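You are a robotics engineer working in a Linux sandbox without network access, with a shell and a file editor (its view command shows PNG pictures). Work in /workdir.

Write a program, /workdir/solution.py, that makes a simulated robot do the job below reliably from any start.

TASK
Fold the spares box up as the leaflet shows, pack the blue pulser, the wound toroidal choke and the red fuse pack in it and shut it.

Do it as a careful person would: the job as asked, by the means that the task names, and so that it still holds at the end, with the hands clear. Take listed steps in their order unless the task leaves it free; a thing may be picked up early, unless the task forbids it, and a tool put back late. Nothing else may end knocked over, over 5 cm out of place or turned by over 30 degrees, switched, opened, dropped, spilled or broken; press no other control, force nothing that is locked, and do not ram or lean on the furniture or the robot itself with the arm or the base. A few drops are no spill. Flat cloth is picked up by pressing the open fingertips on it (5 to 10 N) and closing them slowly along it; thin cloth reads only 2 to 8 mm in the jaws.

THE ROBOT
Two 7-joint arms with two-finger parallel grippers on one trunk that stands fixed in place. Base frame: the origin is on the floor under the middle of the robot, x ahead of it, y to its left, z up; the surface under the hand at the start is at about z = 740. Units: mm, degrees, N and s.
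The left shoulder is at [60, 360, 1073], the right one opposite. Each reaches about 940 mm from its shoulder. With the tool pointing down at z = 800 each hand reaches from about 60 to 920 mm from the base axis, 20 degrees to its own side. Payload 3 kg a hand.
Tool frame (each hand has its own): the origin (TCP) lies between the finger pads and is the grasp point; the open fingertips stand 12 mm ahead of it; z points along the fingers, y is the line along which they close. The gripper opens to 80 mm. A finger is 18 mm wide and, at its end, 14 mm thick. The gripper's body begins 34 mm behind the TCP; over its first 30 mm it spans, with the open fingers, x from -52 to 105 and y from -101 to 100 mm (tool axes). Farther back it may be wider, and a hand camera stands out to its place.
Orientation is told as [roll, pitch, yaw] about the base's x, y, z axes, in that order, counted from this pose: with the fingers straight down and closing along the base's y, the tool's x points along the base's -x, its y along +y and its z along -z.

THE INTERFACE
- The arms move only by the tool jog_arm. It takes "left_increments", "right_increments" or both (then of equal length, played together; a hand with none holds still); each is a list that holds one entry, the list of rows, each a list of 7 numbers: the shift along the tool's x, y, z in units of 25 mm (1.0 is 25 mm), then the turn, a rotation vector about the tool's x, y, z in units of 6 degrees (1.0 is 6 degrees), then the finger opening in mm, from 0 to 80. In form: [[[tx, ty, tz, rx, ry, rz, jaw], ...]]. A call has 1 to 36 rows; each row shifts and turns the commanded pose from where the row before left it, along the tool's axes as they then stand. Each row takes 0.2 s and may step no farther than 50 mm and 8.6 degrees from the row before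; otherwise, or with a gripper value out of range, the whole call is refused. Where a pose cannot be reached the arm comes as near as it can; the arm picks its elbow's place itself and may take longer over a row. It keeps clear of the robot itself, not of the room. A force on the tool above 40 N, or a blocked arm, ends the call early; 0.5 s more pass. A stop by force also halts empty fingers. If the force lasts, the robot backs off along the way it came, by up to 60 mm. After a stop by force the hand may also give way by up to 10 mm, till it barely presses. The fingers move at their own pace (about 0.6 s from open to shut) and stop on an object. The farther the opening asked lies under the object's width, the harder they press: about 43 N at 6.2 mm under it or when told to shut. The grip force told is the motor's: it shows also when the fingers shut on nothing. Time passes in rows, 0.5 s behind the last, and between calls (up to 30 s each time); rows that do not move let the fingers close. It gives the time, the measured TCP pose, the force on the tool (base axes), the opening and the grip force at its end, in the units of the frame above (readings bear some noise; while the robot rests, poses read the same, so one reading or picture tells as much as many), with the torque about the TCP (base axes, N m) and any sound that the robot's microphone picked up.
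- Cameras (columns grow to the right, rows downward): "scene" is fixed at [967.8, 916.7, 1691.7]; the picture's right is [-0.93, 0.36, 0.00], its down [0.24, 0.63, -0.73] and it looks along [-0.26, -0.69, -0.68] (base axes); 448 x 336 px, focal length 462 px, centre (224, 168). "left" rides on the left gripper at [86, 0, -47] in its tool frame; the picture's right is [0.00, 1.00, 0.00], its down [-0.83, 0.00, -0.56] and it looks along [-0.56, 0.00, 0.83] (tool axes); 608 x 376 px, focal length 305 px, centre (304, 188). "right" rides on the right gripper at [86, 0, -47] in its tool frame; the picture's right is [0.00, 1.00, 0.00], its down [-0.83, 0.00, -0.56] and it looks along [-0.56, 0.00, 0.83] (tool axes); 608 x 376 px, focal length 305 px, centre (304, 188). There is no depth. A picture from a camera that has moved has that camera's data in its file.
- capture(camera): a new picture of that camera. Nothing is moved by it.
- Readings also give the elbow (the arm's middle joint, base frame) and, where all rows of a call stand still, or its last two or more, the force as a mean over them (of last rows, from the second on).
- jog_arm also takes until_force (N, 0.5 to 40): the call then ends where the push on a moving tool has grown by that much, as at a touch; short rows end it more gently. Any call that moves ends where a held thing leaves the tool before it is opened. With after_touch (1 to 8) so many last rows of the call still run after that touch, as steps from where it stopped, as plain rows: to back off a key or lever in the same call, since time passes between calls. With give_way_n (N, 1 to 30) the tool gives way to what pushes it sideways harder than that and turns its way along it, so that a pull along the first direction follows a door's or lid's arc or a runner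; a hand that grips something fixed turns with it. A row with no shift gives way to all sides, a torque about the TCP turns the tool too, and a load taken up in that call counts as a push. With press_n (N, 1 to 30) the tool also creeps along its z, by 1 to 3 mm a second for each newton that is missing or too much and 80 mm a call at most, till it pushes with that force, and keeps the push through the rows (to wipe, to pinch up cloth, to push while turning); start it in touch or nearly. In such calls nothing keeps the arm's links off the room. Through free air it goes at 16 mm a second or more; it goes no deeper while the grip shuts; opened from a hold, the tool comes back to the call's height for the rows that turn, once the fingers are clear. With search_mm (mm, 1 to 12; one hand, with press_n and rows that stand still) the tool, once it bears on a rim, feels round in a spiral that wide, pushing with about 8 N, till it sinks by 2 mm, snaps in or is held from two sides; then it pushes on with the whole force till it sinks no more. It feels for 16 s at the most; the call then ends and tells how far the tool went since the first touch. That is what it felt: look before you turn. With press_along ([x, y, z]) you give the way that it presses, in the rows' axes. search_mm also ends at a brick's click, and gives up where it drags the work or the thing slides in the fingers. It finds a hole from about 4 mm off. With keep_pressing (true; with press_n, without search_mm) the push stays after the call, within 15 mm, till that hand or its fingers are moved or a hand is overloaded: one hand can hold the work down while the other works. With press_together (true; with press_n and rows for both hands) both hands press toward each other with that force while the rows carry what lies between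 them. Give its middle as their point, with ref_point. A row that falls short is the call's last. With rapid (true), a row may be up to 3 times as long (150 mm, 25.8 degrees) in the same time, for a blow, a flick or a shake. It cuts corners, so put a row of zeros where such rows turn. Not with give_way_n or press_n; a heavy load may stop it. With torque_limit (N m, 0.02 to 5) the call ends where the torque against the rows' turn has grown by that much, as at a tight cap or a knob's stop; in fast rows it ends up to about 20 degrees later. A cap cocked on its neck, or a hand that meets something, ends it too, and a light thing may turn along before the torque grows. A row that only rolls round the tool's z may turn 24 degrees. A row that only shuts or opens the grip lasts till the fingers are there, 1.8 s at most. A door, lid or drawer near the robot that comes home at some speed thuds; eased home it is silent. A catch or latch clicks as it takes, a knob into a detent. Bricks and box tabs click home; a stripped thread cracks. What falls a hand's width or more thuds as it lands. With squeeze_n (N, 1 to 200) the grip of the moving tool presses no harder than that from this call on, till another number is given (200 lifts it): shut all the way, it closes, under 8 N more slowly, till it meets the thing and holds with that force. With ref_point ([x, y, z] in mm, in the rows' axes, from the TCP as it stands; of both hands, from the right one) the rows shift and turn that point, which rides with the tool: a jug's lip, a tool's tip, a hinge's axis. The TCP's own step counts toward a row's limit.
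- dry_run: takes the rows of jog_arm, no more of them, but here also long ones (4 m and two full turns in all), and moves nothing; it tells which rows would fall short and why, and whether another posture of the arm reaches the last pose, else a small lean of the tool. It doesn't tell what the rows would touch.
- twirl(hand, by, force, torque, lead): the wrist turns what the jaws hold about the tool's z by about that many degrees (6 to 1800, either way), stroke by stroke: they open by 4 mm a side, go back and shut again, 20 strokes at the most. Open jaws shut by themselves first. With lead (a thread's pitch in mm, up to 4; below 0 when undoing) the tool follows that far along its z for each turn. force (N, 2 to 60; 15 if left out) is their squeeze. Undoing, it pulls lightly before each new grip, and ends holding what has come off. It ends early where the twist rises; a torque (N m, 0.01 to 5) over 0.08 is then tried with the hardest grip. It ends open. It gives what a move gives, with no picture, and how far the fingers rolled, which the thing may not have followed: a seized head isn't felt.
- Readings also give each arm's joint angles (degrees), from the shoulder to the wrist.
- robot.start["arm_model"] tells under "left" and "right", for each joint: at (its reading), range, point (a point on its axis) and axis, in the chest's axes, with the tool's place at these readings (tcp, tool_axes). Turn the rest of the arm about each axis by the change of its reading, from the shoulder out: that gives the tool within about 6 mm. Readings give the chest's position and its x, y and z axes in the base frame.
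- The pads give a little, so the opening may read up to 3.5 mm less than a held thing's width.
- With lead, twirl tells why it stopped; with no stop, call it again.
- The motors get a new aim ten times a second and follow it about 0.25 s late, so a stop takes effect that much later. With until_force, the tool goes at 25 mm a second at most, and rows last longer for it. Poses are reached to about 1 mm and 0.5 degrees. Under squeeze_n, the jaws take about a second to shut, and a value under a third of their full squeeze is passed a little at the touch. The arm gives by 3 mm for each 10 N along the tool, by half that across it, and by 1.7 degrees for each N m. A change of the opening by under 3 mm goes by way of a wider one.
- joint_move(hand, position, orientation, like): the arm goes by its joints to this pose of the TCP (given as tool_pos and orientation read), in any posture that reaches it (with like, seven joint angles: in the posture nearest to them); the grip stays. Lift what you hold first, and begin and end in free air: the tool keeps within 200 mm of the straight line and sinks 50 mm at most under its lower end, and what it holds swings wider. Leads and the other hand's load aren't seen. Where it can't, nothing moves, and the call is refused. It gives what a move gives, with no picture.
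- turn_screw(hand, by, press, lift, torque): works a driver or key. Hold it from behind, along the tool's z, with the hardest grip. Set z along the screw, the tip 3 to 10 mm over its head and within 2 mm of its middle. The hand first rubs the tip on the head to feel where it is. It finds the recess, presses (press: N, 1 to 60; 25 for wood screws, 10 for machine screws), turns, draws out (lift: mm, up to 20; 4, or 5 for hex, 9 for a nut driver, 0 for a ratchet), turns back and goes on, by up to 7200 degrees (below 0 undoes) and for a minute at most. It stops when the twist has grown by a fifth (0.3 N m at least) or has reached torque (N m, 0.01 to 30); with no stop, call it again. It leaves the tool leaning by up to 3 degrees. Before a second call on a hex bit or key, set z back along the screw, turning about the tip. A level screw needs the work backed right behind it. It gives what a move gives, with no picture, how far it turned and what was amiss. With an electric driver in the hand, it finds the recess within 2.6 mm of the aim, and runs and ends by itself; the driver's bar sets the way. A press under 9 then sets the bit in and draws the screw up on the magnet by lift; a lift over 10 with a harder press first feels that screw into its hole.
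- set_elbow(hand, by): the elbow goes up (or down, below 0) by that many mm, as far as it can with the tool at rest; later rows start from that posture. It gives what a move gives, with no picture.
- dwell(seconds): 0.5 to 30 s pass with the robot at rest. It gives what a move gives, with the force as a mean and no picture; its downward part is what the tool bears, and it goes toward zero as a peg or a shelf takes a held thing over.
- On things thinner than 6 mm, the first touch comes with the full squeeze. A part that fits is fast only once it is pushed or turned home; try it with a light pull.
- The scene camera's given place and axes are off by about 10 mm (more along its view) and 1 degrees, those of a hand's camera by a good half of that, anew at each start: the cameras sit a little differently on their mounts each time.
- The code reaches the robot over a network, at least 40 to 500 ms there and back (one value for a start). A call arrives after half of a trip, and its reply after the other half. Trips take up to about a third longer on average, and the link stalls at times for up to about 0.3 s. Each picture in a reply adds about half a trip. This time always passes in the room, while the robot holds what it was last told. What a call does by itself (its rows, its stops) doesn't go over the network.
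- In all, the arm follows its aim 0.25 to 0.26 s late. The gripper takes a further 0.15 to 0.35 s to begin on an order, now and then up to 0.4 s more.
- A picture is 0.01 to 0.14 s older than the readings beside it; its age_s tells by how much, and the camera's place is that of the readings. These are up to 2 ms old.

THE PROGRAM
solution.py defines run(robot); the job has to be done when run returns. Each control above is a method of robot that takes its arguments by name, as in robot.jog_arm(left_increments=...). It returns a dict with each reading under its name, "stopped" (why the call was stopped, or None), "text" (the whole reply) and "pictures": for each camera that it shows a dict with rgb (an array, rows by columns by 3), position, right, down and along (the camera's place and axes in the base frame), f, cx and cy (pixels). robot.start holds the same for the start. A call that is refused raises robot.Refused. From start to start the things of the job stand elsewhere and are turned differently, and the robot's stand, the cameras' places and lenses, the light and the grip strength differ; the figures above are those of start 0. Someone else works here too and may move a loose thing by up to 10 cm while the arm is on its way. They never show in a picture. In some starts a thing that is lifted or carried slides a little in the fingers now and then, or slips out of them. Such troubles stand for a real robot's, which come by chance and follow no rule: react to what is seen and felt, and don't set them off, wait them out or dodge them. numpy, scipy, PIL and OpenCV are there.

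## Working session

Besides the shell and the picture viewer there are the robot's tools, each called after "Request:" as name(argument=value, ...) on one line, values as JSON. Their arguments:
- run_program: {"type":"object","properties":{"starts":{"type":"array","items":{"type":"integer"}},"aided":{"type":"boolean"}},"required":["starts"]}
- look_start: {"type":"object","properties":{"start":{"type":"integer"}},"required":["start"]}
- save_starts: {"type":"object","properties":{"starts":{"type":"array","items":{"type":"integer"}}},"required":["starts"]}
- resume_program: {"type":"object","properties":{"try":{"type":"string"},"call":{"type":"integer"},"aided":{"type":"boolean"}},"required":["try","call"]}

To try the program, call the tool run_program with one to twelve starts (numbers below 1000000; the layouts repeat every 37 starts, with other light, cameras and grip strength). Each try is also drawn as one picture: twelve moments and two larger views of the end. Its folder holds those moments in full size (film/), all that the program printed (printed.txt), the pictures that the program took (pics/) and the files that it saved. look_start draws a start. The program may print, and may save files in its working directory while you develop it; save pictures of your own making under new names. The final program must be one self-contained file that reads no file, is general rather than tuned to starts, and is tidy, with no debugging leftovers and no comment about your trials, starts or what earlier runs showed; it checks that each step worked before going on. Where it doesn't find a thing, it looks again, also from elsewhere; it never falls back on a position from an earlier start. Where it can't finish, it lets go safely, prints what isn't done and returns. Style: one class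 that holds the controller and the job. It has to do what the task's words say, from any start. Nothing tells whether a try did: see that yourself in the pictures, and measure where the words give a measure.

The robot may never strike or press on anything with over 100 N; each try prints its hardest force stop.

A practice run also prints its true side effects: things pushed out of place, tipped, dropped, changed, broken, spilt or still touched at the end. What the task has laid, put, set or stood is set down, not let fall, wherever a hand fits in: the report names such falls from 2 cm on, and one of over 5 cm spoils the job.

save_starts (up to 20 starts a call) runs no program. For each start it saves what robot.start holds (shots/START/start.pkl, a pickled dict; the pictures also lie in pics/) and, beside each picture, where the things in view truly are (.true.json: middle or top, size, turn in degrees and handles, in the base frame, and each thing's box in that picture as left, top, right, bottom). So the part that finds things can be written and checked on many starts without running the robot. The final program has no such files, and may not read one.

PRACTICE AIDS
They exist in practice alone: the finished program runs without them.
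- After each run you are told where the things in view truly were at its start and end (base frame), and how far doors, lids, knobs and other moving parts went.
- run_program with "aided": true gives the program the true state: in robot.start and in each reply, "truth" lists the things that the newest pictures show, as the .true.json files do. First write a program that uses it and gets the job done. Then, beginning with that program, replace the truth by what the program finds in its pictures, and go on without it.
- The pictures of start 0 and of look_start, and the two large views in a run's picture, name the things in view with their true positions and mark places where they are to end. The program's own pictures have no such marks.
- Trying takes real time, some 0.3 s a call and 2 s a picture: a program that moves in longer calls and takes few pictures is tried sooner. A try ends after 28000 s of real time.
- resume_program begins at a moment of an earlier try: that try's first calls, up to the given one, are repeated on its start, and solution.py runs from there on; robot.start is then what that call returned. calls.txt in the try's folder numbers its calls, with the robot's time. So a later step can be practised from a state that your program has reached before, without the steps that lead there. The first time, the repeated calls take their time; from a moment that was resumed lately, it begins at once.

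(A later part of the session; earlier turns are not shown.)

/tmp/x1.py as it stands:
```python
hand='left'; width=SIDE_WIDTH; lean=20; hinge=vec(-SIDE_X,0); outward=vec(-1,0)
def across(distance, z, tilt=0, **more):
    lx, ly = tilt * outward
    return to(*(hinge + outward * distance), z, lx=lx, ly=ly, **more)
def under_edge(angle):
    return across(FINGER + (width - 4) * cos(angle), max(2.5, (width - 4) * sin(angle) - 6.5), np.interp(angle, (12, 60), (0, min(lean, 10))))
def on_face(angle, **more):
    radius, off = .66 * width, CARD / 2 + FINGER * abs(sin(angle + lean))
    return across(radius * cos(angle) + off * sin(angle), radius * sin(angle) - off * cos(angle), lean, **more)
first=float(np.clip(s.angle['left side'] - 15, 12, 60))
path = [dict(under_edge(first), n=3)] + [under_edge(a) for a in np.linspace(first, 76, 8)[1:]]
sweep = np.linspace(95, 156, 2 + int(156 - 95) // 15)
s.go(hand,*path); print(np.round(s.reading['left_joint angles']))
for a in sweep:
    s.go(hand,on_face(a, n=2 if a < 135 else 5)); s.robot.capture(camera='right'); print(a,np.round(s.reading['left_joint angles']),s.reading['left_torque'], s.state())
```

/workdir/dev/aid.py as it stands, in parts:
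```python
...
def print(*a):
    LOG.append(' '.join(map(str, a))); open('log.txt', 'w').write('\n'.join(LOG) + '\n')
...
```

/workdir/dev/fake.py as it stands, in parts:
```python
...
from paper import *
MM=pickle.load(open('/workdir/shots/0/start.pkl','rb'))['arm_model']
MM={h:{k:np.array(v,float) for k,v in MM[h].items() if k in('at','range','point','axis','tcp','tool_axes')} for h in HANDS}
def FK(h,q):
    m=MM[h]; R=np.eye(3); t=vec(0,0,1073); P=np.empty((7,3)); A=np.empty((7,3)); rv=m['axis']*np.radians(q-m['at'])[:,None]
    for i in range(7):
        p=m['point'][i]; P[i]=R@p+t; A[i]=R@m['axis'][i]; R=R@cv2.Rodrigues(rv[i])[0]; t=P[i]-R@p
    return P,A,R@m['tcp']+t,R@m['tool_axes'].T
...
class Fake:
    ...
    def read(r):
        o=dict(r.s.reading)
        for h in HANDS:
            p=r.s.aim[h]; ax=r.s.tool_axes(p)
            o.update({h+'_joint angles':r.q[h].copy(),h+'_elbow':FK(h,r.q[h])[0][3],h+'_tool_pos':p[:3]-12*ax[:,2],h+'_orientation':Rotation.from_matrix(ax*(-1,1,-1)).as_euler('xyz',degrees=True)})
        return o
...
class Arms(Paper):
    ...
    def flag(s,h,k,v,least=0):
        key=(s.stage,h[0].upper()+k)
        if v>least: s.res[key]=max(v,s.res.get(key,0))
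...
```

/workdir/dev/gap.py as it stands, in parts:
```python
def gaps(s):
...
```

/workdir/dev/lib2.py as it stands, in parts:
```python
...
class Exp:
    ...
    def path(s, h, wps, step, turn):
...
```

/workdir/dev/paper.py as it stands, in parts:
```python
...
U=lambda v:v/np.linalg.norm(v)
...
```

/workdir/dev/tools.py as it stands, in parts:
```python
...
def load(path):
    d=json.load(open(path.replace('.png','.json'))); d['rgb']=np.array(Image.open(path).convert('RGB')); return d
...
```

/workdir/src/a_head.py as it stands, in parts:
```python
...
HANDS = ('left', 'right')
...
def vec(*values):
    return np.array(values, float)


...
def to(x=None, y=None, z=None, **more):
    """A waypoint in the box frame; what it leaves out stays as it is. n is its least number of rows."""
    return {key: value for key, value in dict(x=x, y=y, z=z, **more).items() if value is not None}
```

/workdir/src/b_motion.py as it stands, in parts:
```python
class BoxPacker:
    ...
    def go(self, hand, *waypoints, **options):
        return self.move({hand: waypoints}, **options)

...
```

View /workdir/pics/a.png

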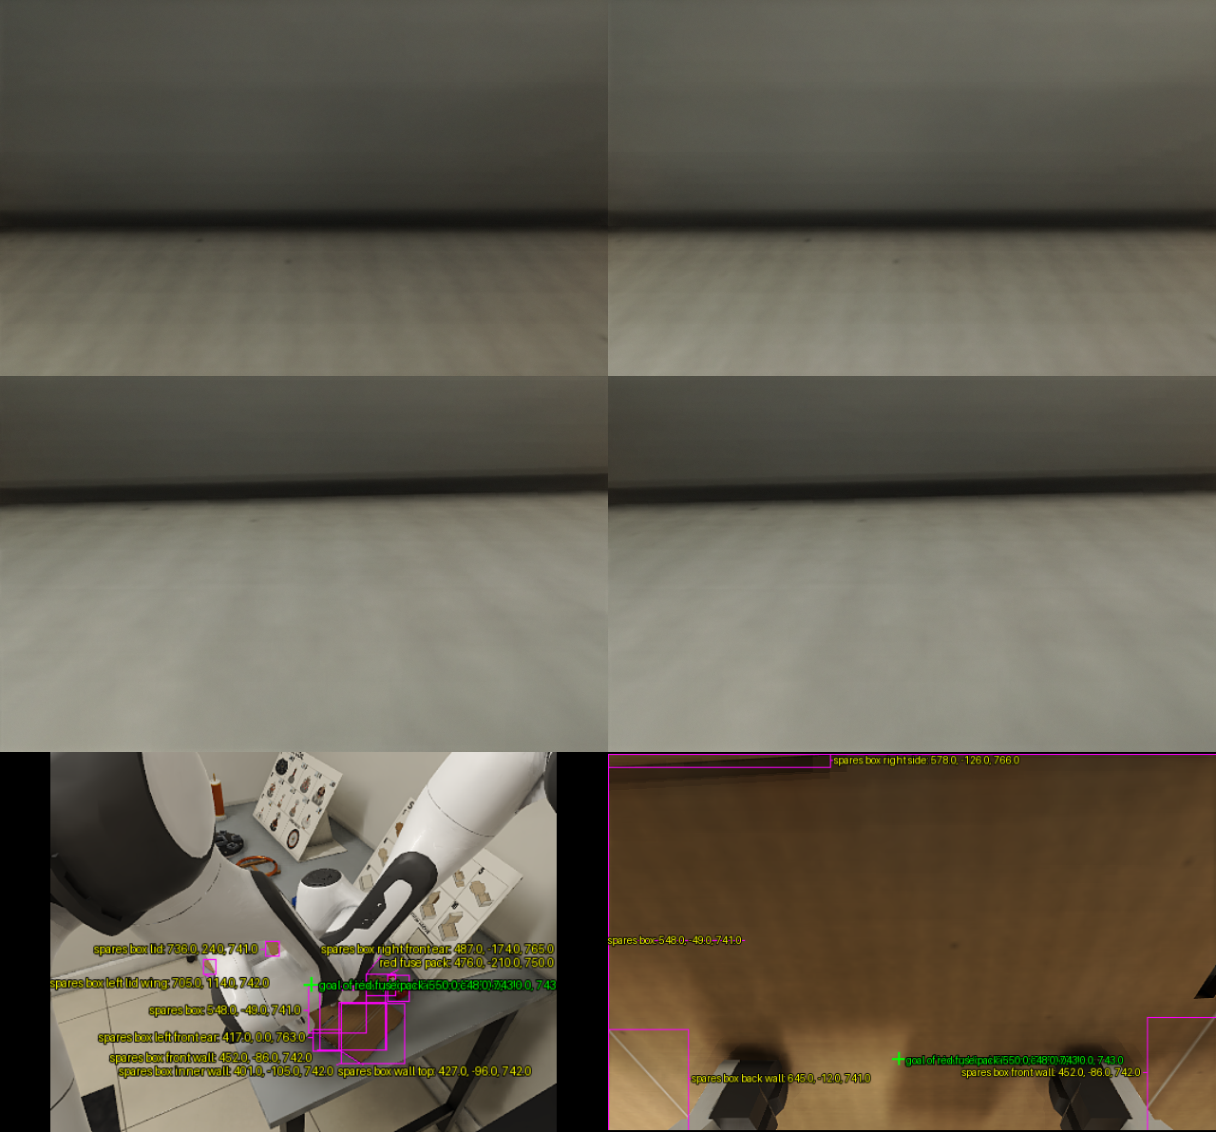

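```bash
cd /workdir && python3 - <<'E'
import pickle
s=pickle.load(open('/workdir/shots/14/start.pkl','rb'))
print(s['arm_model']['left']['range'])
t=open('/tmp/x1.py').read()
t=t[:t.index('for a in sweep')]+'''
def sw(tag):
    print(tag)
    for a in sweep:
        try: s.go(hand,on_face(a, n=2 if a < 135 else 5),resumes=0)
        except InterruptedError: pass
        print(round(a),np.round(s.reading['left_joint angles'],1))
    s.go(hand,on_face(95,n=4))
s.go('right',to(z=60,n=4))
sw('lifted')
s.go('right',to(z=150),to(x=150))
sw('away')
'''
open('/tmp/x2.py','w').write(t)
E
dev/X /tmp/x2.py Logged 097_start51 49
```

```text
[[-164.0, 164.0], [-99.0, 99.0], [-164.0, 164.0], [6.0, 174.0], [-164.0, 164.0], [-33.0, 179.0], [-209.0, 119.0]]
```

Request:
resume_program(try="097_start51", call=49, aided=true)

```text
start 51: the program ran to its end; ended at 144 s after 17 calls; force stops 0; side effects: none; picture: runs/099_start51/film.png
truly, at the start (base frame, mm): spares box middle [489.0, -16.0, 741.0], turned -71.0 degrees; blue pulser middle [856.0, -173.0, 750.0], turned 107.0 degrees; spares box inside top [491.0, -16.0, 743.0], turned -71.0 degrees; wound toroidal choke middle [654.0, -154.0, 750.0], turned -127.0 degrees; red fuse pack middle [476.0, -209.0, 750.0], turned 5.0 degrees; spares box left lid wing middle [652.0, 140.0, 741.0], turned to 0.0 degrees (shut 90.0, open 0.0); leaflet middle [644.0, -399.0, 873.0], turned 172.0 degrees; spares box left back ear middle [552.0, 117.0, 741.0], turned to 0.0 degrees (shut 90.0, open 0.0); spares box lid middle [680.0, 49.0, 741.0], turned to 0.0 degrees (shut 90.0, open 0.0); spares box back wall middle [587.0, 17.0, 741.0], turned to -0.0 degrees (shut 90.0, open 0.0); spares box lid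 flap middle [768.0, 79.0, 741.0], turned to 0.0 degrees (shut 90.0, open 0.0); spares box left side middle [455.0, 83.0, 741.0], turned to 0.0 degrees (shut 90.0, open 0.0); spares box right lid wing middle [714.0, -40.0, 741.0], turned to 0.0 degrees (shut 90.0, open 0.0); spares box right back ear middle [621.0, -83.0, 741.0], turned to 0.0 degrees (shut 90.0, open 0.0); spares box left front ear middle [356.0, 49.0, 741.0], turned to -0.0 degrees (shut 90.0, open 0.0); spares box right side middle [524.0, -116.0, 741.0], turned to 0.0 degrees (shut 90.0, open 0.0)
truly, at the end (base frame, mm): spares box middle [538.0, -30.0, 742.0], turned -71.0 degrees; blue pulser middle [856.0, -173.0, 750.0], turned 107.0 degrees; spares box inside top [540.0, -30.0, 743.0], turned -71.0 degrees; wound toroidal choke middle [654.0, -154.0, 750.0], turned -127.0 degrees; red fuse pack middle [476.0, -209.0, 750.0], turned 5.0 degrees; spares box left side middle [505.0, 66.0, 754.0], turned to 31.0 degrees (shut 90.0, open 0.0); spares box left back ear middle [602.0, 100.0, 754.0], turned to 0.1 degrees (shut 90.0, open 0.0); spares box left front ear middle [406.0, 32.0, 754.0], turned to -0.0 degrees (shut 90.0, open 0.0); spares box right side middle [566.0, -109.0, 766.0], turned to 86.2 degrees (shut 90.0, open 0.0); spares box back wall middle [636.0, 4.0, 742.0], turned to -0.0 degrees (shut 90.0, open 0.0); spares box front wall middle [441.0, -64.0, 742.0], turned to 0.0 degrees (shut 90.0, open 0.0); spares box right back ear middle [664.0, -86.0, 765.0], turned to -24.7 degrees (shut 90.0, open 0.0); spares box right front ear middle [473.0, -154.0, 765.0], turned to -24.7 degrees (shut 90.0, open 0.0); spares box wall top middle [415.0, -73.0, 742.0], turned to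 -0.0 degrees (shut 90.0, open 0.0); spares box inner wall middle [390.0, -82.0, 742.0], turned to -0.0 degrees (shut 90.0, open 0.0); spares box left lid wing middle [700.0, 127.0, 742.0], turned to 0.2 degrees (shut 90.0, open 0.0)
truly, parts that move: spares box left lid wing turns from 90 (shut) to 0 (open) degrees: 0 at the start, 0 to 0.2 on the way, 0.2 at the end; spares box left back ear turns from 90 (shut) to 0 (open) degrees: 0 at the start, 0 to 0.1 on the way, 0.1 at the end; spares box lid turns from 90 (shut) to 0 (open) degrees: 0 at the start, -0.1 to 0 on the way, 0 at the end; spares box back wall turns from 90 (shut) to 0 (open) degrees: -0 at the start, -0 to 0.1 on the way, -0 at the end; spares box lid flap turns from 90 (shut) to 0 (open) degrees: 0 at the start, 0 to 0 on the way, 0 at the end; spares box left side turns from 90 (shut) to 0 (open) degrees: 0 at the start, 0 to 77.3 on the way, 31 at the end; spares box right lid wing turns from 90 (shut) to 0 (open) degrees: 0 at the start, 0 to 0 on the way, 0 at the end; spares box right back ear turns from 90 (shut) to 0 (open) degrees: 0 at the start, -24.7 to 0 on the way, -24.7 at the end
```

```bash
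cd /workdir && sed 's/  */ /g' runs/099*/log.txt | cut -c1-220
```

```text
#50 <module> t124 A[-101.5 0.9 37. ] F[-4 1 -3] w31 | box=[-1 0]0t0 LS=77 RS=87 RF=-25 RB=-25
[ 27. 25. 6. 138. 20. 11. -58.]
#51 <module> t125 B[45.5 1.3 58.8] F[1 0 0] w80 | box=[28 3]1t0 LS=37
lifted
#52 sw t126 A[-89.1 1.6 32.9] F[0 0 0] w31 | el=3
95 [ 4.6 29.8 28.3 138.7 30.5 -0.4 -73.9]
#53 sw t127 A[-79.5 -0.3 33.2] F[0 0 1] w31 | box=[33 3]1t0 LS=35
107 [ 6.6 30.1 27.1 137.6 30.2 0. -72.7]
#54 sw t128 A[-70.6 0.1 31.2] F[0 0 0] w31 | 
119 [ 7.1 31.1 26.5 136.7 24.6 0. -67.4]
#55 sw t129 A[-70.5 0.2 31.5] F[-1 0 0] w31 | // stopped in row 2 (left hand): the arm was blocked (arm near the other arm); the commanded pose is now the measured one
left q[ 7. 31. 27. 137. 25. -0. -67.] e[ 279. 296. 1306.] right q[ 29. 29. 4. 121. -4. 30. -73.] e[ 253. -245. 1309.]
132 [ 7. 31. 26.6 136.7 24.6 -0.1 -67.4]
#56 sw t130 A[-69.9 0.2 30.8] F[0 0 0] w31 | // stopped in row 2 (left hand): the arm was blocked (arm near the other arm); the commanded pose is now the measured one
left q[ 7. 31. 26. 137. 24. -0. -67.] e[ 280. 298. 1305.] right q[ 29. 29. 4. 121. -4. 30. -73.] e[ 253. -245. 1309.]
144 [ 7.1 31.2 26.4 136.6 24.5 -0.1 -67.3]
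#57 sw t131 A[-69.9 0.3 30.8] F[0 0 0] w31 | // stopped in row 1 (left hand): the arm was blocked (arm near the other arm); the commanded pose is now the measured one
left q[ 7. 31. 26. 137. 24. -0. -67.] e[ 280. 298. 1305.] right q[ 29. 29. 4. 121. -4. 30. -73.] e[ 253. -245. 1309.]
156 [ 7.1 31.2 26.5 136.6 24.5 -0.1 -67.3]
#58 sw t133 A[-89.3 -0.7 32.9] F[0 0 0] w31 | box=[32 2]1t0 LS=33
#59 <module> t135 B[150.2 2.5 148.7] F[0 1 0] w80 | 
away
#60 sw t136 A[-89. -0.7 32.9] F[0 0 1] w31 | 
95 [ 2.8 30.1 29.2 139.5 24.5 -1.1 -69. ]
#61 sw t137 A[-79.6 -0.7 32.7] F[ 0 0 -1] w31 | 
107 [ 4.9 30.4 27.9 138.2 24.4 -0.5 -68. ]
#62 sw t138 A[-71.9 -0. 31.6] F[ 0 1 -1] w31 | 
119 [ 6.6 31. 26.8 136.9 24.2 -0.1 -67.2]
#63 sw t139 A[-64.7 -0.3 27. ] F[0 0 0] w31 | 
132 [ 8.1 32.1 25.8 135.8 23.9 -0.3 -66.5]
#64 sw t141 A[-59. 0.6 22.2] F[-1 2 0] w31 | 
144 [ 9.4 33.2 24.9 134.5 23.7 -0.4 -66.1]
#65 sw t142 A[-53.5 -0. 14.6] F[ 0 -1 0] w31 | LS=31
156 [ 10.5 34.7 24.2 133.4 23.4 -0.9 -65.7]
#66 sw t144 A[-90.5 0.6 32.4] F[0 0 0] w31 | box=[26 1]0t0
```

```bash
cd /workdir && cat dev/fake.py
```

```text
"""Paper run with a pseudo-inverse model of the arms: elbow y, joint ends, flips."""
import sys; sys.path.insert(0,'/workdir/dev')
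from paper import *
MM=pickle.load(open('/workdir/shots/0/start.pkl','rb'))['arm_model']
MM={h:{k:np.array(v,float) for k,v in MM[h].items() if k in('at','range','point','axis','tcp','tool_axes')} for h in HANDS}
def FK(h,q):
    m=MM[h]; R=np.eye(3); t=vec(0,0,1073); P=np.empty((7,3)); A=np.empty((7,3)); rv=m['axis']*np.radians(q-m['at'])[:,None]
    for i in range(7):
        p=m['point'][i]; P[i]=R@p+t; A[i]=R@m['axis'][i]; R=R@cv2.Rodrigues(rv[i])[0]; t=P[i]-R@p
    return P,A,R@m['tcp']+t,R@m['tool_axes'].T
def jac(P,A,t):
    d=t-P; return np.r_[(A[:,[1,2,0]]*d[:,[2,0,1]]-A[:,[2,0,1]]*d[:,[1,2,0]]).T/300,A.T]
def IK(h,q,pos,R,it=40):
    rg=MM[h]['range']; q=q.copy()
    for _ in range(it):
        P,A,t,Rn=FK(h,q); e=np.r_[(pos-t)/300,cv2.Rodrigues(R@Rn.T)[0].ravel()]
        if abs(e).max()<2e-3: break
        J=jac(P,A,t); d=J.T@np.linalg.solve(J@J.T+2e-3*np.eye(6),e)
        blk=((q<=rg[:,0])&(d<0))|((q>=rg[:,1])&(d>0))
        if blk.any(): J[:,blk]=0; d=J.T@np.linalg.solve(J@J.T+2e-3*np.eye(6),e)
        d=np.degrees(d); q=np.clip(q+d*min(1,12/(abs(d).max()+1e-9)),*rg.T)
    return q,abs(e).max()
class Fake:
    class Refused(Exception): pass
    def __init__(r,s,start): r.s=s; r.start=start; r.q={h:vec(*start[h+'_joint angles']) for h in HANDS}; r.count={'j':0,'e':0}
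    def read(r):
        o=dict(r.s.reading)
        for h in HANDS:
            p=r.s.aim[h]; ax=r.s.tool_axes(p)
            o.update({h+'_joint angles':r.q[h].copy(),h+'_elbow':FK(h,r.q[h])[0][3],h+'_tool_pos':p[:3]-12*ax[:,2],h+'_orientation':Rotation.from_matrix(ax*(-1,1,-1)).as_euler('xyz',degrees=True)})
        return o
    def joint_move(r,hand,position,orientation,like):
        R=Rotation.from_euler('xyz',orientation,degrees=True).as_matrix()*(-1,1,-1)
        q,e=IK(hand,np.clip(vec(*like),*MM[hand]['range'].T),vec(*position),R)
        if e>.01: r.s.flag(hand,'ref',1); raise r.Refused()
        r.s.flag(hand,'jm',max(np.linalg.norm(FK(hand,a)[2]-position) for a in np.linspace(q,r.q[hand],5)),25)
        r.q[hand]=q; r.count['j']+=1; r.s.trace(hand,'jm'); return r.read()
    def set_elbow(r,hand,by):
        q=r.q[hand]; P,A,t,R=FK(hand,q); z0=P[3,2]; r.count['e']+=1
        for _ in range(60):
            P,A,_,_=FK(hand,q); n=np.linalg.svd(jac(P,A,t))[2][-1]; g=np.cross(A[:3],P[3]-P[:3])[:,2]@n[:3]
            q2,e=IK(hand,np.clip(q+4*n*np.sign(g*by),*MM[hand]['range'].T),t,R); z=FK(hand,q2)[0][3,2]
            if e>.01 or (z-P[3,2])*np.sign(by)<.05 or abs(z-z0)>abs(by): break
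            q=q2
        r.q[hand]=q; r.s.trace(hand,'se'); return r.read()
class Arms(Paper):
    travel=BoxPacker.travel
    if hasattr(BoxPacker,'untwist'): untwist=BoxPacker.untwist
    if hasattr(BoxPacker,'square_arm'): square_arm=BoxPacker.square_arm
    def __init__(s,n,seed=0):
        super().__init__(n); s.robot=Fake(s,s.robot.start); s.res={}; s.show=None
        if seed:
            g=np.random.default_rng(seed*100+n); d=vec(g.uniform(-35,35),g.uniform(-5,35),0); s.origin=s.first_origin=s.origin+d; s.yaw+=g.uniform(-6,6); s.share_work()
    def flag(s,h,k,v,least=0):
        key=(s.stage,h[0].upper()+k)
        if v>least: s.res[key]=max(v,s.res.get(key,0))
    def trace(s,h,w):
        if s.show and s.stage in s.show[1:] and h[0]==s.show[0]: print(' ',s.stage,w,s.robot.q[h].round().astype(int),s.aim[h][:6].round().astype(int),round(FK(h,s.robot.q[h])[0][3,1]))
    def jog(s,tracks,**o):
        for h,ps in tracks.items():
            last=s.aim[h]
            for p in ps:
                if abs(p-last)[:6].max()<.01: continue
                last=p; ax=s.tool_axes(p); q0=s.robot.q[h]; q,e=IK(h,q0,p[:3]-12*ax[:,2],ax); s.robot.q[h]=q
                'all' in (s.show or ()) and s.stage in s.show and h[0]==s.show[0] and print('    ',q.round().astype(int),p[:6].round().astype(int),round(e*300)); s.flag(h,'miss',e*300,6); s.flag(h,'jump',abs(q-q0).max(),35)
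                P=FK(h,q)[0]; u=P[4]-P[0]; s.flag(h,'in',-(P[3]-P[0])@U(np.cross([0,0,P[0,1]],u)),130)
                if h=='right': s.flag(h,'y',-P[3,1],392)
                for j in np.flatnonzero(abs(q[:,None]-MM[h]['range']).min(1)<1): s.flag(h,'end',j+1)
        t=super().jog(tracks,**o); s.reading=s.robot.read()
        for h in tracks: s.trace(h,[f.name for f in __import__('traceback').extract_stack() if f.name not in('jog','move','go')][-1][:8] if s.show else '')
        return t
if __name__=='__main__':
  for a in sys.argv[1].split(','):
    n,_,seed=a.partition('.'); s=Arms(int(n),int(seed or 0)); s.show=sys.argv[2:]
    try: eval(open('/workdir/dev/ALL').read()); s.rise()
    except RuntimeError as e: print(e)
    o={}
    for (st,k),v in s.res.items(): o.setdefault(st,[]).append(f'{k}{v:.0f}')
    print(a,int(s.yaw),s.origin[:2].round().astype(int),*s.robot.count.values(),' '.join(st+':'+','.join(v) for st,v in o.items()),flush=True)
```

```bash
cd /workdir && cat > /tmp/t2.py <<'E'
import sys; sys.argv=['x']; sys.path.insert(0,'/workdir/dev')
from fake import *
np.set_printoptions(precision=0,suppress=True,linewidth=200)
def caps(h,q):
    P,A,t,R=FK(h,vec(*q)); z=R[:,2]; E=P[3]
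    W=P[5]-A[5]*((P[5]-t)@A[5]); T=t+z*((W-t)@z); f=A[4]*np.sign(A[4]@(W-E)); n=U(np.cross(T-W,z)); n4=A[3]
    return {'l4':(E-60*n4,E+60*n4,60),'l5':(W-310*f,W-210*f,60),'l5b':(W-200*f+80*n,W+80*n,35),'l6':(W-20*n,W+70*n,52),'l67':(W,T,45),'l7':(T-20*z,T+80*z,45),
            'grip':(T+82*z+55*R[:,0],T+82*z+65*R[:,0],30),'hand':(t-66*z-70*R[:,1],t-66*z+70*R[:,1],32)},W,T
def dist(a,b):
    return np.linalg.norm(np.linspace(a[0],a[1],15)[:,None]-np.linspace(b[0],b[1],15),axis=2).min()-a[2]-b[2]
def gap(ql,qr):
    (L,W1,T1),(R,W2,T2)=caps('left',ql),caps('right',qr)
    return sorted((round(dist(a,b)),k,j) for k,a in L.items() for j,b in R.items())[:3],W1,T1,W2,T2
if __name__=='__main__':
  print(*gap([7,31,27,137,25,0,-67],[29,29,4,121,-4,30,-73]))
  print(*gap([7,30,26,137,30,0,-72],[30,37,2,119,-4,24,-73]))
  print(*gap([8,32,26,135,22,0,-66],[30,37,3,119,-4,25,-73]))
  print(*gap([-18,33,27,139,5,-3,-51],[33,76,20,45,-22,62,-83]))
  for r,n in ((4,47),(53,46),(58,40),(63,36),(65,41),(31,42),(70,40),(50,41),(60,41),(51,60)):
    R=[x for x in map(pickle.loads,pickle.load(open(f'/workdir/runs/097_start{r}/records.pkl','rb'))) if x['n']==n][0]
    print(r,*gap(R['q']['left'],R['q']['right']))
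E
python3 /tmp/t2.py
```

```text
[(62, 'l6', 'l6'), (70, 'l6', 'l5b'), (73, 'l7', 'l7')] [391. 134. 966.] [478. 130. 977.] [ 471.  -96. 1019.] [ 543.  -44. 1019.]
[(67, 'l6', 'l6'), (75, 'l6', 'l5b'), (80, 'hand', 'l6')] [396. 140. 970.] [484. 144. 981.] [ 474. -102.  959.] [546. -52. 959.]
[(50, 'l6', 'l6'), (52, 'hand', 'l7'), (57, 'l7', 'l7')] [400. 130. 964.] [487. 122. 978.] [470. -96. 959.] [541. -44. 957.]
[(46, 'l7', 'l6'), (53, 'l67', 'l6'), (54, 'l6', 'l6')] [439. 294. 948.] [525. 299. 967.] [587. 103. 960.] [645. 169. 959.]
4 [(59, 'l7', 'l7'), (62, 'hand', 'l7'), (65, 'hand', 'hand')] [448. 135. 955.] [534. 115. 962.] [ 469. -120.  961.] [535. -62. 961.]
53 [(61, 'l7', 'l7'), (63, 'hand', 'l7'), (67, 'hand', 'hand')] [415. 104. 943.] [497.  76. 963.] [ 493. -146.  962.] [561. -90. 962.]
58 [(61, 'l7', 'l7'), (62, 'hand', 'l7'), (66, 'hand', 'hand')] [430. 179. 943.] [509. 146. 964.] [502. -84. 962.] [566. -23. 962.]
63 [(61, 'l7', 'l7'), (62, 'hand', 'l7'), (66, 'hand', 'hand')] [395. 175. 952.] [480. 157. 964.] [454. -84. 962.] [512. -18. 962.]
65 [(62, 'l7', 'l7'), (65, 'hand', 'l7'), (67, 'hand', 'hand')] [438. 145. 951.] [525. 140. 961.] [ 513. -100.  962.] [571. -34. 962.]
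31 [(59, 'l7', 'l7'), (61, 'hand', 'l7'), (65, 'hand', 'hand')] [323. 148. 941.] [401. 114. 964.] [ 415. -113.  962.] [474. -47. 962.]
70 [(61, 'l7', 'l7'), (63, 'hand', 'l7'), (66, 'hand', 'hand')] [324. 188. 936.] [392. 138. 962.] [412. -97. 962.] [463. -25. 962.]
50 [(61, 'l7', 'l7'), (63, 'hand', 'l7'), (67, 'hand', 'hand')] [404. 171. 950.] [489. 154. 963.] [473. -86. 962.] [531. -20. 962.]
60 [(60, 'l7', 'l7'), (61, 'l6', 'l6'), (62, 'hand', 'l7')] [434. 152. 945.] [518. 133. 963.] [506. -84. 961.] [579. -34. 961.]
51 [(61, 'l7', 'l6'), (61, 'l7', 'l7'), (62, 'hand', 'l7')] [414. 120. 946.] [496.  94. 964.] [ 482. -121.  962.] [556. -73. 962.]
```

```bash
cd /workdir && sed -i "s/'l5b':(W-200\*f+80\*n,W+80\*n,35),'l6':(W-20\*n,W+70\*n,52)/'l5b':(W-200*f-70*n,W-88*n,42),'l6':(W-40*n,W+5*n,52)/" /tmp/t2.py && python3 /tmp/t2.py | cut -c1-75
```

```text
[(73, 'l7', 'l7'), (74, 'l5b', 'l6'), (77, 'hand', 'hand')] [391. 134. 966.
[(82, 'l5b', 'l6'), (84, 'hand', 'l7'), (89, 'l7', 'l7')] [396. 140. 970.] 
[(52, 'hand', 'l7'), (57, 'l7', 'l7'), (63, 'hand', 'hand')] [400. 130. 964
[(59, 'l7', 'l7'), (60, 'hand', 'l7'), (64, 'hand', 'hand')] [439. 294. 948
4 [(59, 'l7', 'l7'), (62, 'hand', 'l7'), (65, 'hand', 'hand')] [448. 135. 9
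53 [(61, 'l7', 'l7'), (63, 'hand', 'l7'), (67, 'hand', 'hand')] [415. 104. 
58 [(61, 'l7', 'l7'), (62, 'hand', 'l7'), (66, 'hand', 'hand')] [430. 179. 
63 [(61, 'l7', 'l7'), (62, 'hand', 'l7'), (66, 'hand', 'hand')] [395. 175. 
65 [(62, 'l7', 'l7'), (65, 'hand', 'l7'), (67, 'hand', 'hand')] [438. 145. 
31 [(59, 'l7', 'l7'), (61, 'hand', 'l7'), (65, 'hand', 'hand')] [323. 148. 
70 [(61, 'l7', 'l7'), (63, 'hand', 'l7'), (66, 'hand', 'hand')] [324. 188. 
50 [(61, 'l7', 'l7'), (63, 'hand', 'l7'), (67, 'hand', 'hand')] [404. 171. 
60 [(60, 'l7', 'l7'), (62, 'hand', 'l7'), (65, 'hand', 'hand')] [434. 152. 
51 [(61, 'l7', 'l7'), (62, 'hand', 'l7'), (66, 'hand', 'hand')] [414. 120. 
```

```bash
cd /workdir && sed -i "s/n=U(np.cross(T-W,z));/n=U(np.cross(T-W,z))*(1 if h=='left' else -1);/" /tmp/t2.py && python3 /tmp/t2.py | cut -c1-75
```

```text
[(3, 'l5b', 'l5b'), (37, 'l6', 'l5b'), (40, 'l5b', 'l6')] [391. 134. 966.] 
[(14, 'l5b', 'l5b'), (44, 'l6', 'l5b'), (49, 'l5b', 'l6')] [396. 140. 970.]
[(-1, 'l5b', 'l5b'), (26, 'l6', 'l5b'), (35, 'l5b', 'l6')] [400. 130. 964.]
[(11, 'l5b', 'l5b'), (31, 'l6', 'l5b'), (45, 'l7', 'l5b')] [439. 294. 948.]
4 [(29, 'l5b', 'l5b'), (54, 'l5b', 'l6'), (59, 'l7', 'l7')] [448. 135. 955.
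53 [(33, 'l5b', 'l5b'), (58, 'l6', 'l5b'), (61, 'l7', 'l7')] [415. 104. 943
58 [(49, 'l5b', 'l5b'), (61, 'l7', 'l7'), (62, 'hand', 'l7')] [430. 179. 94
63 [(39, 'l5b', 'l5b'), (61, 'l7', 'l7'), (62, 'hand', 'l7')] [395. 175. 95
65 [(24, 'l5b', 'l5b'), (54, 'l5b', 'l6'), (56, 'l6', 'l5b')] [438. 145. 95
31 [(59, 'l5b', 'l5b'), (59, 'l7', 'l7'), (61, 'hand', 'l7')] [323. 148. 94
70 [(61, 'l7', 'l7'), (63, 'hand', 'l7'), (66, 'hand', 'hand')] [324. 188. 
50 [(37, 'l5b', 'l5b'), (61, 'l7', 'l7'), (63, 'hand', 'l7')] [404. 171. 95
60 [(11, 'l5b', 'l5b'), (37, 'l6', 'l5b'), (49, 'l5b', 'l6')] [434. 152. 94
51 [(18, 'l5b', 'l5b'), (42, 'l6', 'l5b'), (55, 'l5b', 'l6')] [414. 120. 94
```

```bash
cd /workdir && python3 - <<'E'
t=open('dev/fake.py').read()
t=t.replace("class Fake:",'''def spheres(h,q):
    P,A,t,R=FK(h,vec(*q)); z=R[:,2]; E=P[3]
    W=P[5]-A[5]*((P[5]-t)@A[5]); T=t+z*((W-t)@z); f=A[4]*np.sign(A[4]@(W-E)); n=U(np.cross(T-W,z))*(1 if h=='left' else -1); n4=A[3]
    C=[(E-60*n4,E+60*n4,60),(W-310*f,W-210*f,60),(W-200*f-70*n,W-88*n,42),(W-40*n,W+5*n,52),(W,T,45),(T-20*z,T+80*z,45)]
    return np.concatenate([np.linspace(a,b,8) for a,b,_ in C]),np.repeat([c[2] for c in C],8)
def armgap(q):
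    (a,ra),(b,rb)=(spheres(h,q[h]) for h in HANDS)
    return (np.linalg.norm(a[:,None]-b,axis=2)-ra[:,None]-rb).min()
class Fake:''')
t=t.replace('''        for h,ps in tracks.items():
            last=s.aim[h]
            for p in ps:
                if abs(p-last)[:6].max()<.01: continue
                last=p;''','''        last=dict(s.aim)
        for i in range(max(map(len,tracks.values()))+1):
            s.flag('g','',30-armgap(s.robot.q))
            for h,ps in tracks.items():
                p=ps[min(i,len(ps)-1)]
                if abs(p-last[h])[:6].max()<.01: continue
                last[h]=p;''')
t=t.replace("eval(open('/workdir/dev/ALL').read())","eval(__import__('os').environ.get('DO') or open('/workdir/dev/ALL').read())")
open('dev/fake.py','w').write(t)
open('dev/gaps.py','w').write('''import sys; A=sys.argv[1:]; sys.argv=['x']; sys.path.insert(0,'/workdir/dev')
from fake import *
for d in sorted(sum((glob.glob(f'/workdir/runs/{a}*') for a in A),[])):
    try: R=[pickle.loads(r) for r in pickle.load(open(d+'/records.pkl','rb'))]
    except OSError: continue
    L={int(l.split()[0][1:]):l for l in list(open(d+'/log.txt'))[::-1] if l[0]=='#'}
    o={r['n']:armgap(r['q']) for r in R if 'q' in r}
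    print(d[14:],*(f"#{n}{L[n].split()[1][:9]}:{g:.0f}{'!' * ('blocked' in L[n])}" for n,g in o.items() if n in L and (g<22 or 'other arm' in L[n])))
''')
E
python3 dev/gaps.py 097 095 089 092; dev/F 0,1,2,3,4,5,6,8,9,10,11,12,13,14,15,16,17,18,19,20,21,22,23,24,25,26,27,28,29,30,31,32,33,34,35,36,44
```

```text
089_start17 #124station:14 #173raise_lid:50 #260shut_lid:12 #263shut_lid:13! #264let_go:13 #265let_go:13 #275shut_lid:13 #276shut_lid:19 #277shut_lid:17 #279shut_lid:17 #280shut_lid:12 #281shut_lid:20 #285rise:20 #288fit:20
089_start19 #18lift_edge:21 #31fold_pane:11 #106station:9 #113station:7 #115hold_and_:6 #116fold_pane:3 #117bear_on:7 #118lift_edge:9 #119lift_edge:2 #120fold_pane:12 #121fold_pane:8 #122rise:13 #124fit:13 #127hold_and_:12 #130lift_edge:12 #134lift_edge:14 #136fold_pane:15
089_start20 #103station:9 #104hold_and_:7 #105fold_pane:11 #106bear_on:11 #107lift_edge:11 #108lift_edge:11 #109fold_pane:15 #110fold_pane:12 #111rise:17 #113fit:17
089_start22 #101station:9
089_start29 #15lift_edge:21 #22lift_edge:19 #156fold_pane:17 #292shut_lid:9 #293shut_lid:11 #294shut_lid:9 #295shut_lid:10
089_start3 #106station:10 #107hold_and_:13 #108bear_on:15 #109fold_pane:15 #110skim_tabl:13 #111bear_on:14 #112lift_edge:14 #113lift_edge:13 #114fold_pane:15 #115fold_pane:16 #116rise:13 #118fit:13
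089_start32 #7station:15 #8hold_and_:17 #10bear_on:21 #11bear_on:21 #12bear_on:21 #13lift_edge:11 #17bear_on:20 #18lift_edge:12 #23bear_on:18 #24lift_edge:9 #27rise:21 #29fit:21 #37fold_pane:21 #113station:16 #126hold_and_:22 #127bear_on:21 #131lift_edge:20 #136lift_edge:19 #143station:20 #144hold_and_:18 #149fold_pane:7 #275shut_lid:-2 #278shut_lid:13 #279let_go:12 #280let_go:13 #291shut_lid:22 #292shut_lid:16 #293shut_lid:14
089_start35 #87roll_fron:8 #133fold_pane:10
092_start1 #96station:3 #101station:6 #102hold_and_:6 #103fold_pane:3 #104bear_on:9 #105bear_on:9 #106lift_edge:11 #107lift_edge:2 #108fold_pane:10 #109fold_pane:8 #110rise:9 #112fit:9 #141station:19
092_start10 #97station:19 #102station:8 #103hold_and_:7 #104fold_pane:9 #105bear_on:10 #106lift_edge:9 #107lift_edge:8 #108fold_pane:13 #109fold_pane:10 #110rise:11 #112fit:11
092_start17 #102station:15 #156raise_lid:60 #157raise_lid:62 #260shut_lid:14 #263shut_lid:18 #264shut_lid:9 #265shut_lid:11 #267shut_lid:6 #268shut_lid:11
092_start2 #105station:13 #115rise:21 #117fit:21
092_start20 #101station:10 #102hold_and_:6 #103fold_pane:9 #104bear_on:9 #105lift_edge:9 #106lift_edge:10 #107fold_pane:14 #108fold_pane:11 #109rise:16 #111fit:16
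092_start24 #29fold_pane:18 #36fold_pane:10 #113station:9 #114hold_and_:10 #115bear_on:11 #116fold_pane:11 #117bear_on:13 #118lift_edge:12 #119lift_edge:11 #120fold_pane:14 #121fold_pane:13 #122rise:12 #124fit:12
092_start4 #102station:14 #107station:9 #108hold_and_:4 #109fold_pane:5 #110bear_on:7 #111lift_edge:5 #112lift_edge:4 #113skim_tabl:4 #114skim_tabl:3 #115skim_tabl:5 #116skim_tabl:4 #117bear_on:6 #118lift_edge:7 #119lift_edge:3 #120fold_pane:10 #121fold_pane:8 #122rise:10 #124fit:10
092_start5 #103station:5 #104hold_and_:11 #105bear_on:11 #106fold_pane:11 #107bear_on:12 #108lift_edge:11 #109lift_edge:12 #110fold_pane:15 #111fold_pane:13 #112rise:16 #114fit:16
092_start8 #123station:14 #124hold_and_:15 #125bear_on:15 #128lift_edge:17 #270shut_lid:11 #271shut_lid:13 #273shut_lid:11 #274shut_lid:12
092_start9 #105station:12 #284shut_lid:20 #287shut_lid:20 #288shut_lid:11 #289shut_lid:13 #291shut_lid:5 #292shut_lid:13 #293rise:20 #296fit:20
095_start37 #110station:13 #111hold_and_:18 #112bear_on:18 #115lift_edge:20 #258shut_lid:11 #259shut_lid:12 #264rise:10 #267fit:10 #269rise:9
095_start4 #107station:17 #112station:8 #113hold_and_:7 #114fold_pane:6 #115bear_on:7 #116bear_on:8 #117lift_edge:10 #118lift_edge:6 #119fold_pane:11 #120fold_pane:9 #121rise:11 #123fit:11
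095_start49 #104station:8 #105hold_and_:13 #106bear_on:12 #107fold_pane:13 #108bear_on:14 #109lift_edge:13 #110lift_edge:13 #111fold_pane:14 #112fold_pane:14 #113rise:13 #115fit:13 #258rise:11 #261fit:11 #263rise:11
095_start51
095_start53 #117roll_fron:19 #118roll_fron:13 #134rise:19 #144station:15 #145let_go:15 #146let_go:14 #147rise:16 #149fit:16 #150station:17 #151let_go:16 #152let_go:16 #153rise:15 #155fit:15 #156let_go:15 #157let_go:15 #158rise:15 #160rise:15
095_start55 #34fold_pane:7 #112station:9 #113hold_and_:16 #114bear_on:16 #115fold_pane:18 #116bear_on:16 #117bear_on:17 #118bear_on:16 #119lift_edge:18 #120lift_edge:18 #121skim_tabl:17 #122skim_tabl:17 #123skim_tabl:17 #124skim_tabl:17 #125bear_on:18 #126bear_on:19 #127lift_edge:17 #128lift_edge:15 #129skim_tabl:15 #130skim_tabl:15 #131skim_tabl:15 #132skim_tabl:15 #133bear_on:17 #134lift_edge:17 #135lift_edge:16 #136fold_pane:14 #137fold_pane:18 #138rise:12 #140fit:12 #141station:13 #142hold_and_:17 #143bear_on:17 #144bear_on:17 #145fold_pane:18 #146skim_tabl:18 #147skim_tabl:18 #148skim_tabl:18 #149bear_on:20 #150lift_edge:18 #151lift_edge:18 #152fold_pane:15 #153fold_pane:17 #154rise:16 #156fit:16 #266rise:21 #269fit:21 #271rise:21
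095_start58 #107station:10 #246rise:21! #250rise:9 #253fit:9 #256rise:10
095_start60 #109station:13 #111hold_and_:13 #112bear_on:14 #113fold_pane:15 #114bear_on:15 #115lift_edge:15 #116lift_edge:13 #117fold_pane:16 #118fold_pane:17 #119rise:19 #121fit:19 #145fold_pane:19
095_start63 #106station:6 #107hold_and_:7 #108fold_pane:8 #109bear_on:8 #110lift_edge:9 #111lift_edge:9 #112fold_pane:14 #113fold_pane:11 #114rise:10 #116fit:10 #248rise:3 #251fit:3 #254rise:3
095_start65 #104station:7 #105hold_and_:9 #106bear_on:9 #107fold_pane:9 #108bear_on:9 #109lift_edge:10 #110lift_edge:9 #111fold_pane:12 #112fold_pane:10 #113rise:13 #115fit:13
095_start67 #106station:7 #107hold_and_:9 #108bear_on:9 #109fold_pane:10 #110bear_on:12 #111lift_edge:10 #112lift_edge:10 #113fold_pane:16 #114fold_pane:12 #115rise:12 #117fit:12 #283rise:2 #286fit:2 #288rise:2
095_start70 #24fold_pane:13 #93roll_fron:12 #94roll_fron:11 #103rise:16 #105fit:16 #106station:9
097_start31 #133station:10 #134hold_and_:14 #135hold_and_:16 #136bear_on:16 #137fold_pane:17 #138bear_on:18 #139bear_on:18 #140lift_edge:18 #141lift_edge:19 #142fold_pane:15 #143fold_pane:16 #144rise:13 #146fit:13 #168fold_pane:9
097_start34 #37fold_pane:15 #130station:11 #131hold_and_:16 #132hold_and_:18 #136lift_edge:16 #172fold_pane:21
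097_start4 #11slide_bla:20 #12rise:19 #14fit:19 #39fold_pane:12 #132station:8 #137station:9 #138hold_and_:10 #139hold_and_:5 #140fold_pane:5 #141skim_tabl:5 #142bear_on:8 #143lift_edge:9 #144lift_edge:5 #145fold_pane:10 #146fold_pane:7 #147rise:11 #149fit:11 #164fold_pane:10
097_start50 #33fold_pane:21 #124station:19 #129station:5 #130hold_and_:6 #131hold_and_:6 #132bear_on:6 #133fold_pane:9 #134bear_on:10 #135lift_edge:8 #136lift_edge:8 #137fold_pane:15 #138fold_pane:11 #139rise:11 #141fit:11 #149fold_pane:15 #163fold_pane:18 #171rise:19 #173fit:19
097_start51 #41fold_pane:18 #50fold_pane:8! #51fold_pane:8! #60fold_pane:18 #145station:6 #146hold_and_:6 #147hold_and_:10 #148bear_on:10 #149fold_pane:12 #150bear_on:13 #151lift_edge:12 #152lift_edge:10 #153fold_pane:14 #154fold_pane:13 #155rise:14 #157fit:14
097_start53 #134station:9 #135hold_and_:11 #136hold_and_:10 #137fold_pane:12 #138bear_on:12 #139lift_edge:11 #140lift_edge:11 #141fold_pane:12 #142fold_pane:13 #143rise:11 #145fit:11 #167fold_pane:20
097_start58 #120station:16 #125station:10 #126hold_and_:11 #127hold_and_:12 #128fold_pane:13 #129bear_on:14 #130bear_on:14 #131lift_edge:14 #132lift_edge:13 #133fold_pane:16 #134fold_pane:15 #135rise:16 #137fit:16
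097_start60 #27hold_and_:21 #32fold_pane:17 #40hold_and_:17 #41fold_pane:11 #125station:10 #126hold_and_:11 #127hold_and_:9 #128fold_pane:9 #129bear_on:10 #130lift_edge:12 #131lift_edge:11 #132fold_pane:15 #133fold_pane:13 #134rise:13 #136fit:13
097_start62
097_start63 #23hold_and_:16 #26lift_edge:19 #28fold_pane:13 #122station:4 #127station:4 #128hold_and_:5 #129hold_and_:4 #130fold_pane:7 #131skim_tabl:7 #132bear_on:7 #133lift_edge:7 #134lift_edge:6 #135fold_pane:12 #136fold_pane:8 #137rise:10 #139fit:10 #149fold_pane:18 #295rise:22 #298fit:22
097_start65 #33fold_pane:17 #121station:16 #126station:9 #127hold_and_:10 #128hold_and_:10 #129fold_pane:10 #130bear_on:12 #131lift_edge:12 #132lift_edge:9 #133fold_pane:15 #134fold_pane:13 #135rise:16 #137fit:16
097_start70 #133station:11 #134hold_and_:18 #140fold_pane:21 #142rise:16 #144fit:16 #176fold_pane:16
0 -38 [519 -34] 7 0 F:G51 LW:G36 RW:G29
1 -91 [408  34] 10 0 RSfo:G6 LFE:G5 FWra:G60 FWlo:G15 slidb:G47 F:G63 LW:G55 RW:G13 shut:Rjump49,Rend7,G19
2 -43 [406 106] 6 0 RSfo:G16 LSfo:G22 FWra:G12 slidb:G3 F:G79 LW:G62 RW:G100 fetcb:G10
3 -59 [503  41] 6 0 FWra:G18 FWlo:G1 slidb:G9 F:G58 LW:G60 RW:G67 fetcb:G9,Lend7
4 -90 [389 -14] 17 0 slidb:G39 LSra:G10 RSfo:G29 LSfo:G19 FWra:G48 FWlo:G5 F:G58 LW:G53 RW:G10 BWfo:Lin186,Lend7,Lmiss66 packb:Ljm122 shut:Rjump49,Rin158,Rend7,Rjm26,G20
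5 -66 [495  -3] 3 0 FWra:G1 F:G35 LW:G31 RW:G34 packr:Ry406
6 -58 [479   8] 2 0 LSfo:G0 FWra:G2 F:G42 LW:G37 RW:G47 BWfo:Lin155
8 -43 [500 -22] 6 0 F:G47 LW:G32 RW:G44 fetcb:G2,Lend7
9 -36 [510 -16] 8 0 LSra:G16 RSfo:G13 LSfo:G12 F:G58 LW:G19 RW:G21
10 -86 [394  21] 16 0 slidb:G34 LSra:G5 RSfo:G32 LSfo:G10 FWra:G37 F:G60 LW:G51 RW:G7 shut:Rjump50,Rend7,G18
11 -19 [547 -71] 6 0 LSra:G4 RSfo:G4 F:G65 LW:G43 RW:G29 BWfo:G4
12 -55 [489  53] 2 0 FWra:G2 F:G41 LW:G36 RW:G44 packb:Ry396 packw:Ry392
13 -77 [453  13] 11 0 RSfo:G16 LSfo:G12 FWra:G28 FWlo:G0 slidb:G24 F:G56 LW:G62 RW:G35 BWfo:G18,Lin176 shut:G8
14 -71 [463 -25] 9 0 FWra:G19 FWlo:G1 slidb:G12 F:G56 LW:G54 RW:G47 BWfo:G6,Lin153 shut:G1
15 -110 [472   8] 6 0 RSfo:G2 LSfo:G10 FWra:G19 slidb:G16 F:G43 LW:G67 RW:G67 BWfo:Rin152
16 -69 [456 -77] 9 0 F:G38 LW:G33 RW:G26
17 -24 [472  -9] 9 0 LSra:G4 RSfo:G6 F:G63 LW:G22 packw:Ljm39
18 -48 [463  69] 3 0 LSra:G6 RSfo:G11 LSfo:G38 FWra:G9 FWlo:G1 slidb:G4 F:G44 LW:G39 RW:G44
19 -102 [332 -40] 19 0 slidb:G43 LSra:G65 RSfo:G53 LSfo:G6 LFE:G13 FWra:G55 FWlo:G15 F:G59 LW:G79 RW:G16 shut:Ry466,Rend7,Rjump97,Rjm69,Rin132,G10
20 -112 [473 -24] 6 0 RSfo:G22 LSfo:G24 FWra:G10 slidb:G11 F:G33 LW:G42 RW:G45 fetcb:G5
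21 -72 [467  -3] 5 0 RSfo:G12 LSfo:G9 FWra:G11 FWlo:G0 slidb:G10 F:G41 LW:G43 RW:G41 BWfo:G2
22 -65 [432  12] 12 0 LBE:Rjm28,Rjump47 RBE:Rjm29,Rjump47 FWli:Rjm29 FWra:G13 FWlo:G1 slidb:G3 F:G65 LW:G52 RW:G61 BWfo:G2 shut:Ry392
23 -70 [456 -25] 5 0 LSra:G12 RSfo:G36 LSfo:G42 FWra:G25 FWlo:G1 slidb:G16 F:G58 LW:G65 RW:G62 BWfo:G5,Lin156 packw:Rend7
24 -62 [483  84] 2 0 LSra:G15 RSfo:G29 LSfo:G47 LFE:G4 FWra:G15 FWlo:G0 slidb:G14 F:G41 LW:G44 RW:G53 BWfo:G1 packw:Rjm27
25 -80 [410 -60] 13 0 RSfo:G20 LSfo:G12 FWra:G16 FWlo:G1 slidb:G13 F:G44 LW:G41 RW:G25 shut:Ry412,Rjump49,Rend6
26 -80 [426  16] 13 0 LSra:G9 RSfo:G30 LSfo:G22 FWra:G30 slidb:G27 F:G57 LW:G58 RW:G25 BWfo:Lin142 shut:G9
27 84 [563  52] 23 0 LSra:G40 RSfo:G73 LSfo:G25 LFE:G2,Ljump36 RFE:Ljump36 FWli:Ljm34 FWra:Ljm39 FWlo:Ljm41,G34 slidb:Ljm33,G29 F:G46 LW:G74 RW:G58 BWfo:G27 shut:Lend4,G12
28 -75 [452 -16] 6 0 FWra:G28 FWlo:G2 slidb:G21 F:G54 LW:G65 RW:G52 BWfo:G1,Lin159 shut:G4
29 -15 [566 -67] 8 0 LSra:G29 RSfo:G22 LSfo:G31 LFE:G18 F:G54 LW:G35 RW:G34 slidb:G8 shut:G10
30 -77 [433  22] 11 0 RSfo:G32 LSfo:G13 FWra:G19 slidb:G18 F:G48 LW:G49 RW:G30 shut:G7
31 -66 [433 -13] 13 0 RSfo:G5 LBE:Rjm38,Rjump50 RBE:Rjm42,Rjump50 FWli:Rjm42 FWra:G17 FWlo:Rjm31,G0 slidb:G4 F:G71 LW:G60 RW:G68 BWfo:G3
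32 -16 [526 -69] 5 0 LSra:G17 RSfo:G13 LSfo:G12 LFE:G5 LBE:G7 RBE:G5 F:G77 LW:G48 RW:G32 fetcw:G6 shut:G4
33 -67 [420   9] 15 0 RSfo:G20 LBE:Rjm33,Rjump45 RBE:Rjm42,Rjump45 FWli:Rjm42 FWra:G19 FWlo:Rjm27 slidb:G8 F:G73 LW:G69 RW:G38
34 -32 [522 -40] 7 0 RSfo:G2 F:G64 LW:G23 RW:G8
35 68 [ 629 -112] 8 0 RSfo:G1 FWlo:G28 slidb:G28 F:G22 LW:G19 RW:G56 shut:Rjm30,Ljm28,G7
36 -45 [496  17] 2 0 F:G32 LW:G19 RW:G25
44 -102 [436  24] 14 0 LSra:G0 RSfo:G20 LSfo:G14 FWra:G7 slidb:G10 F:G29 LW:G25 RW:G2 fetcb:G4 shut:G4
```

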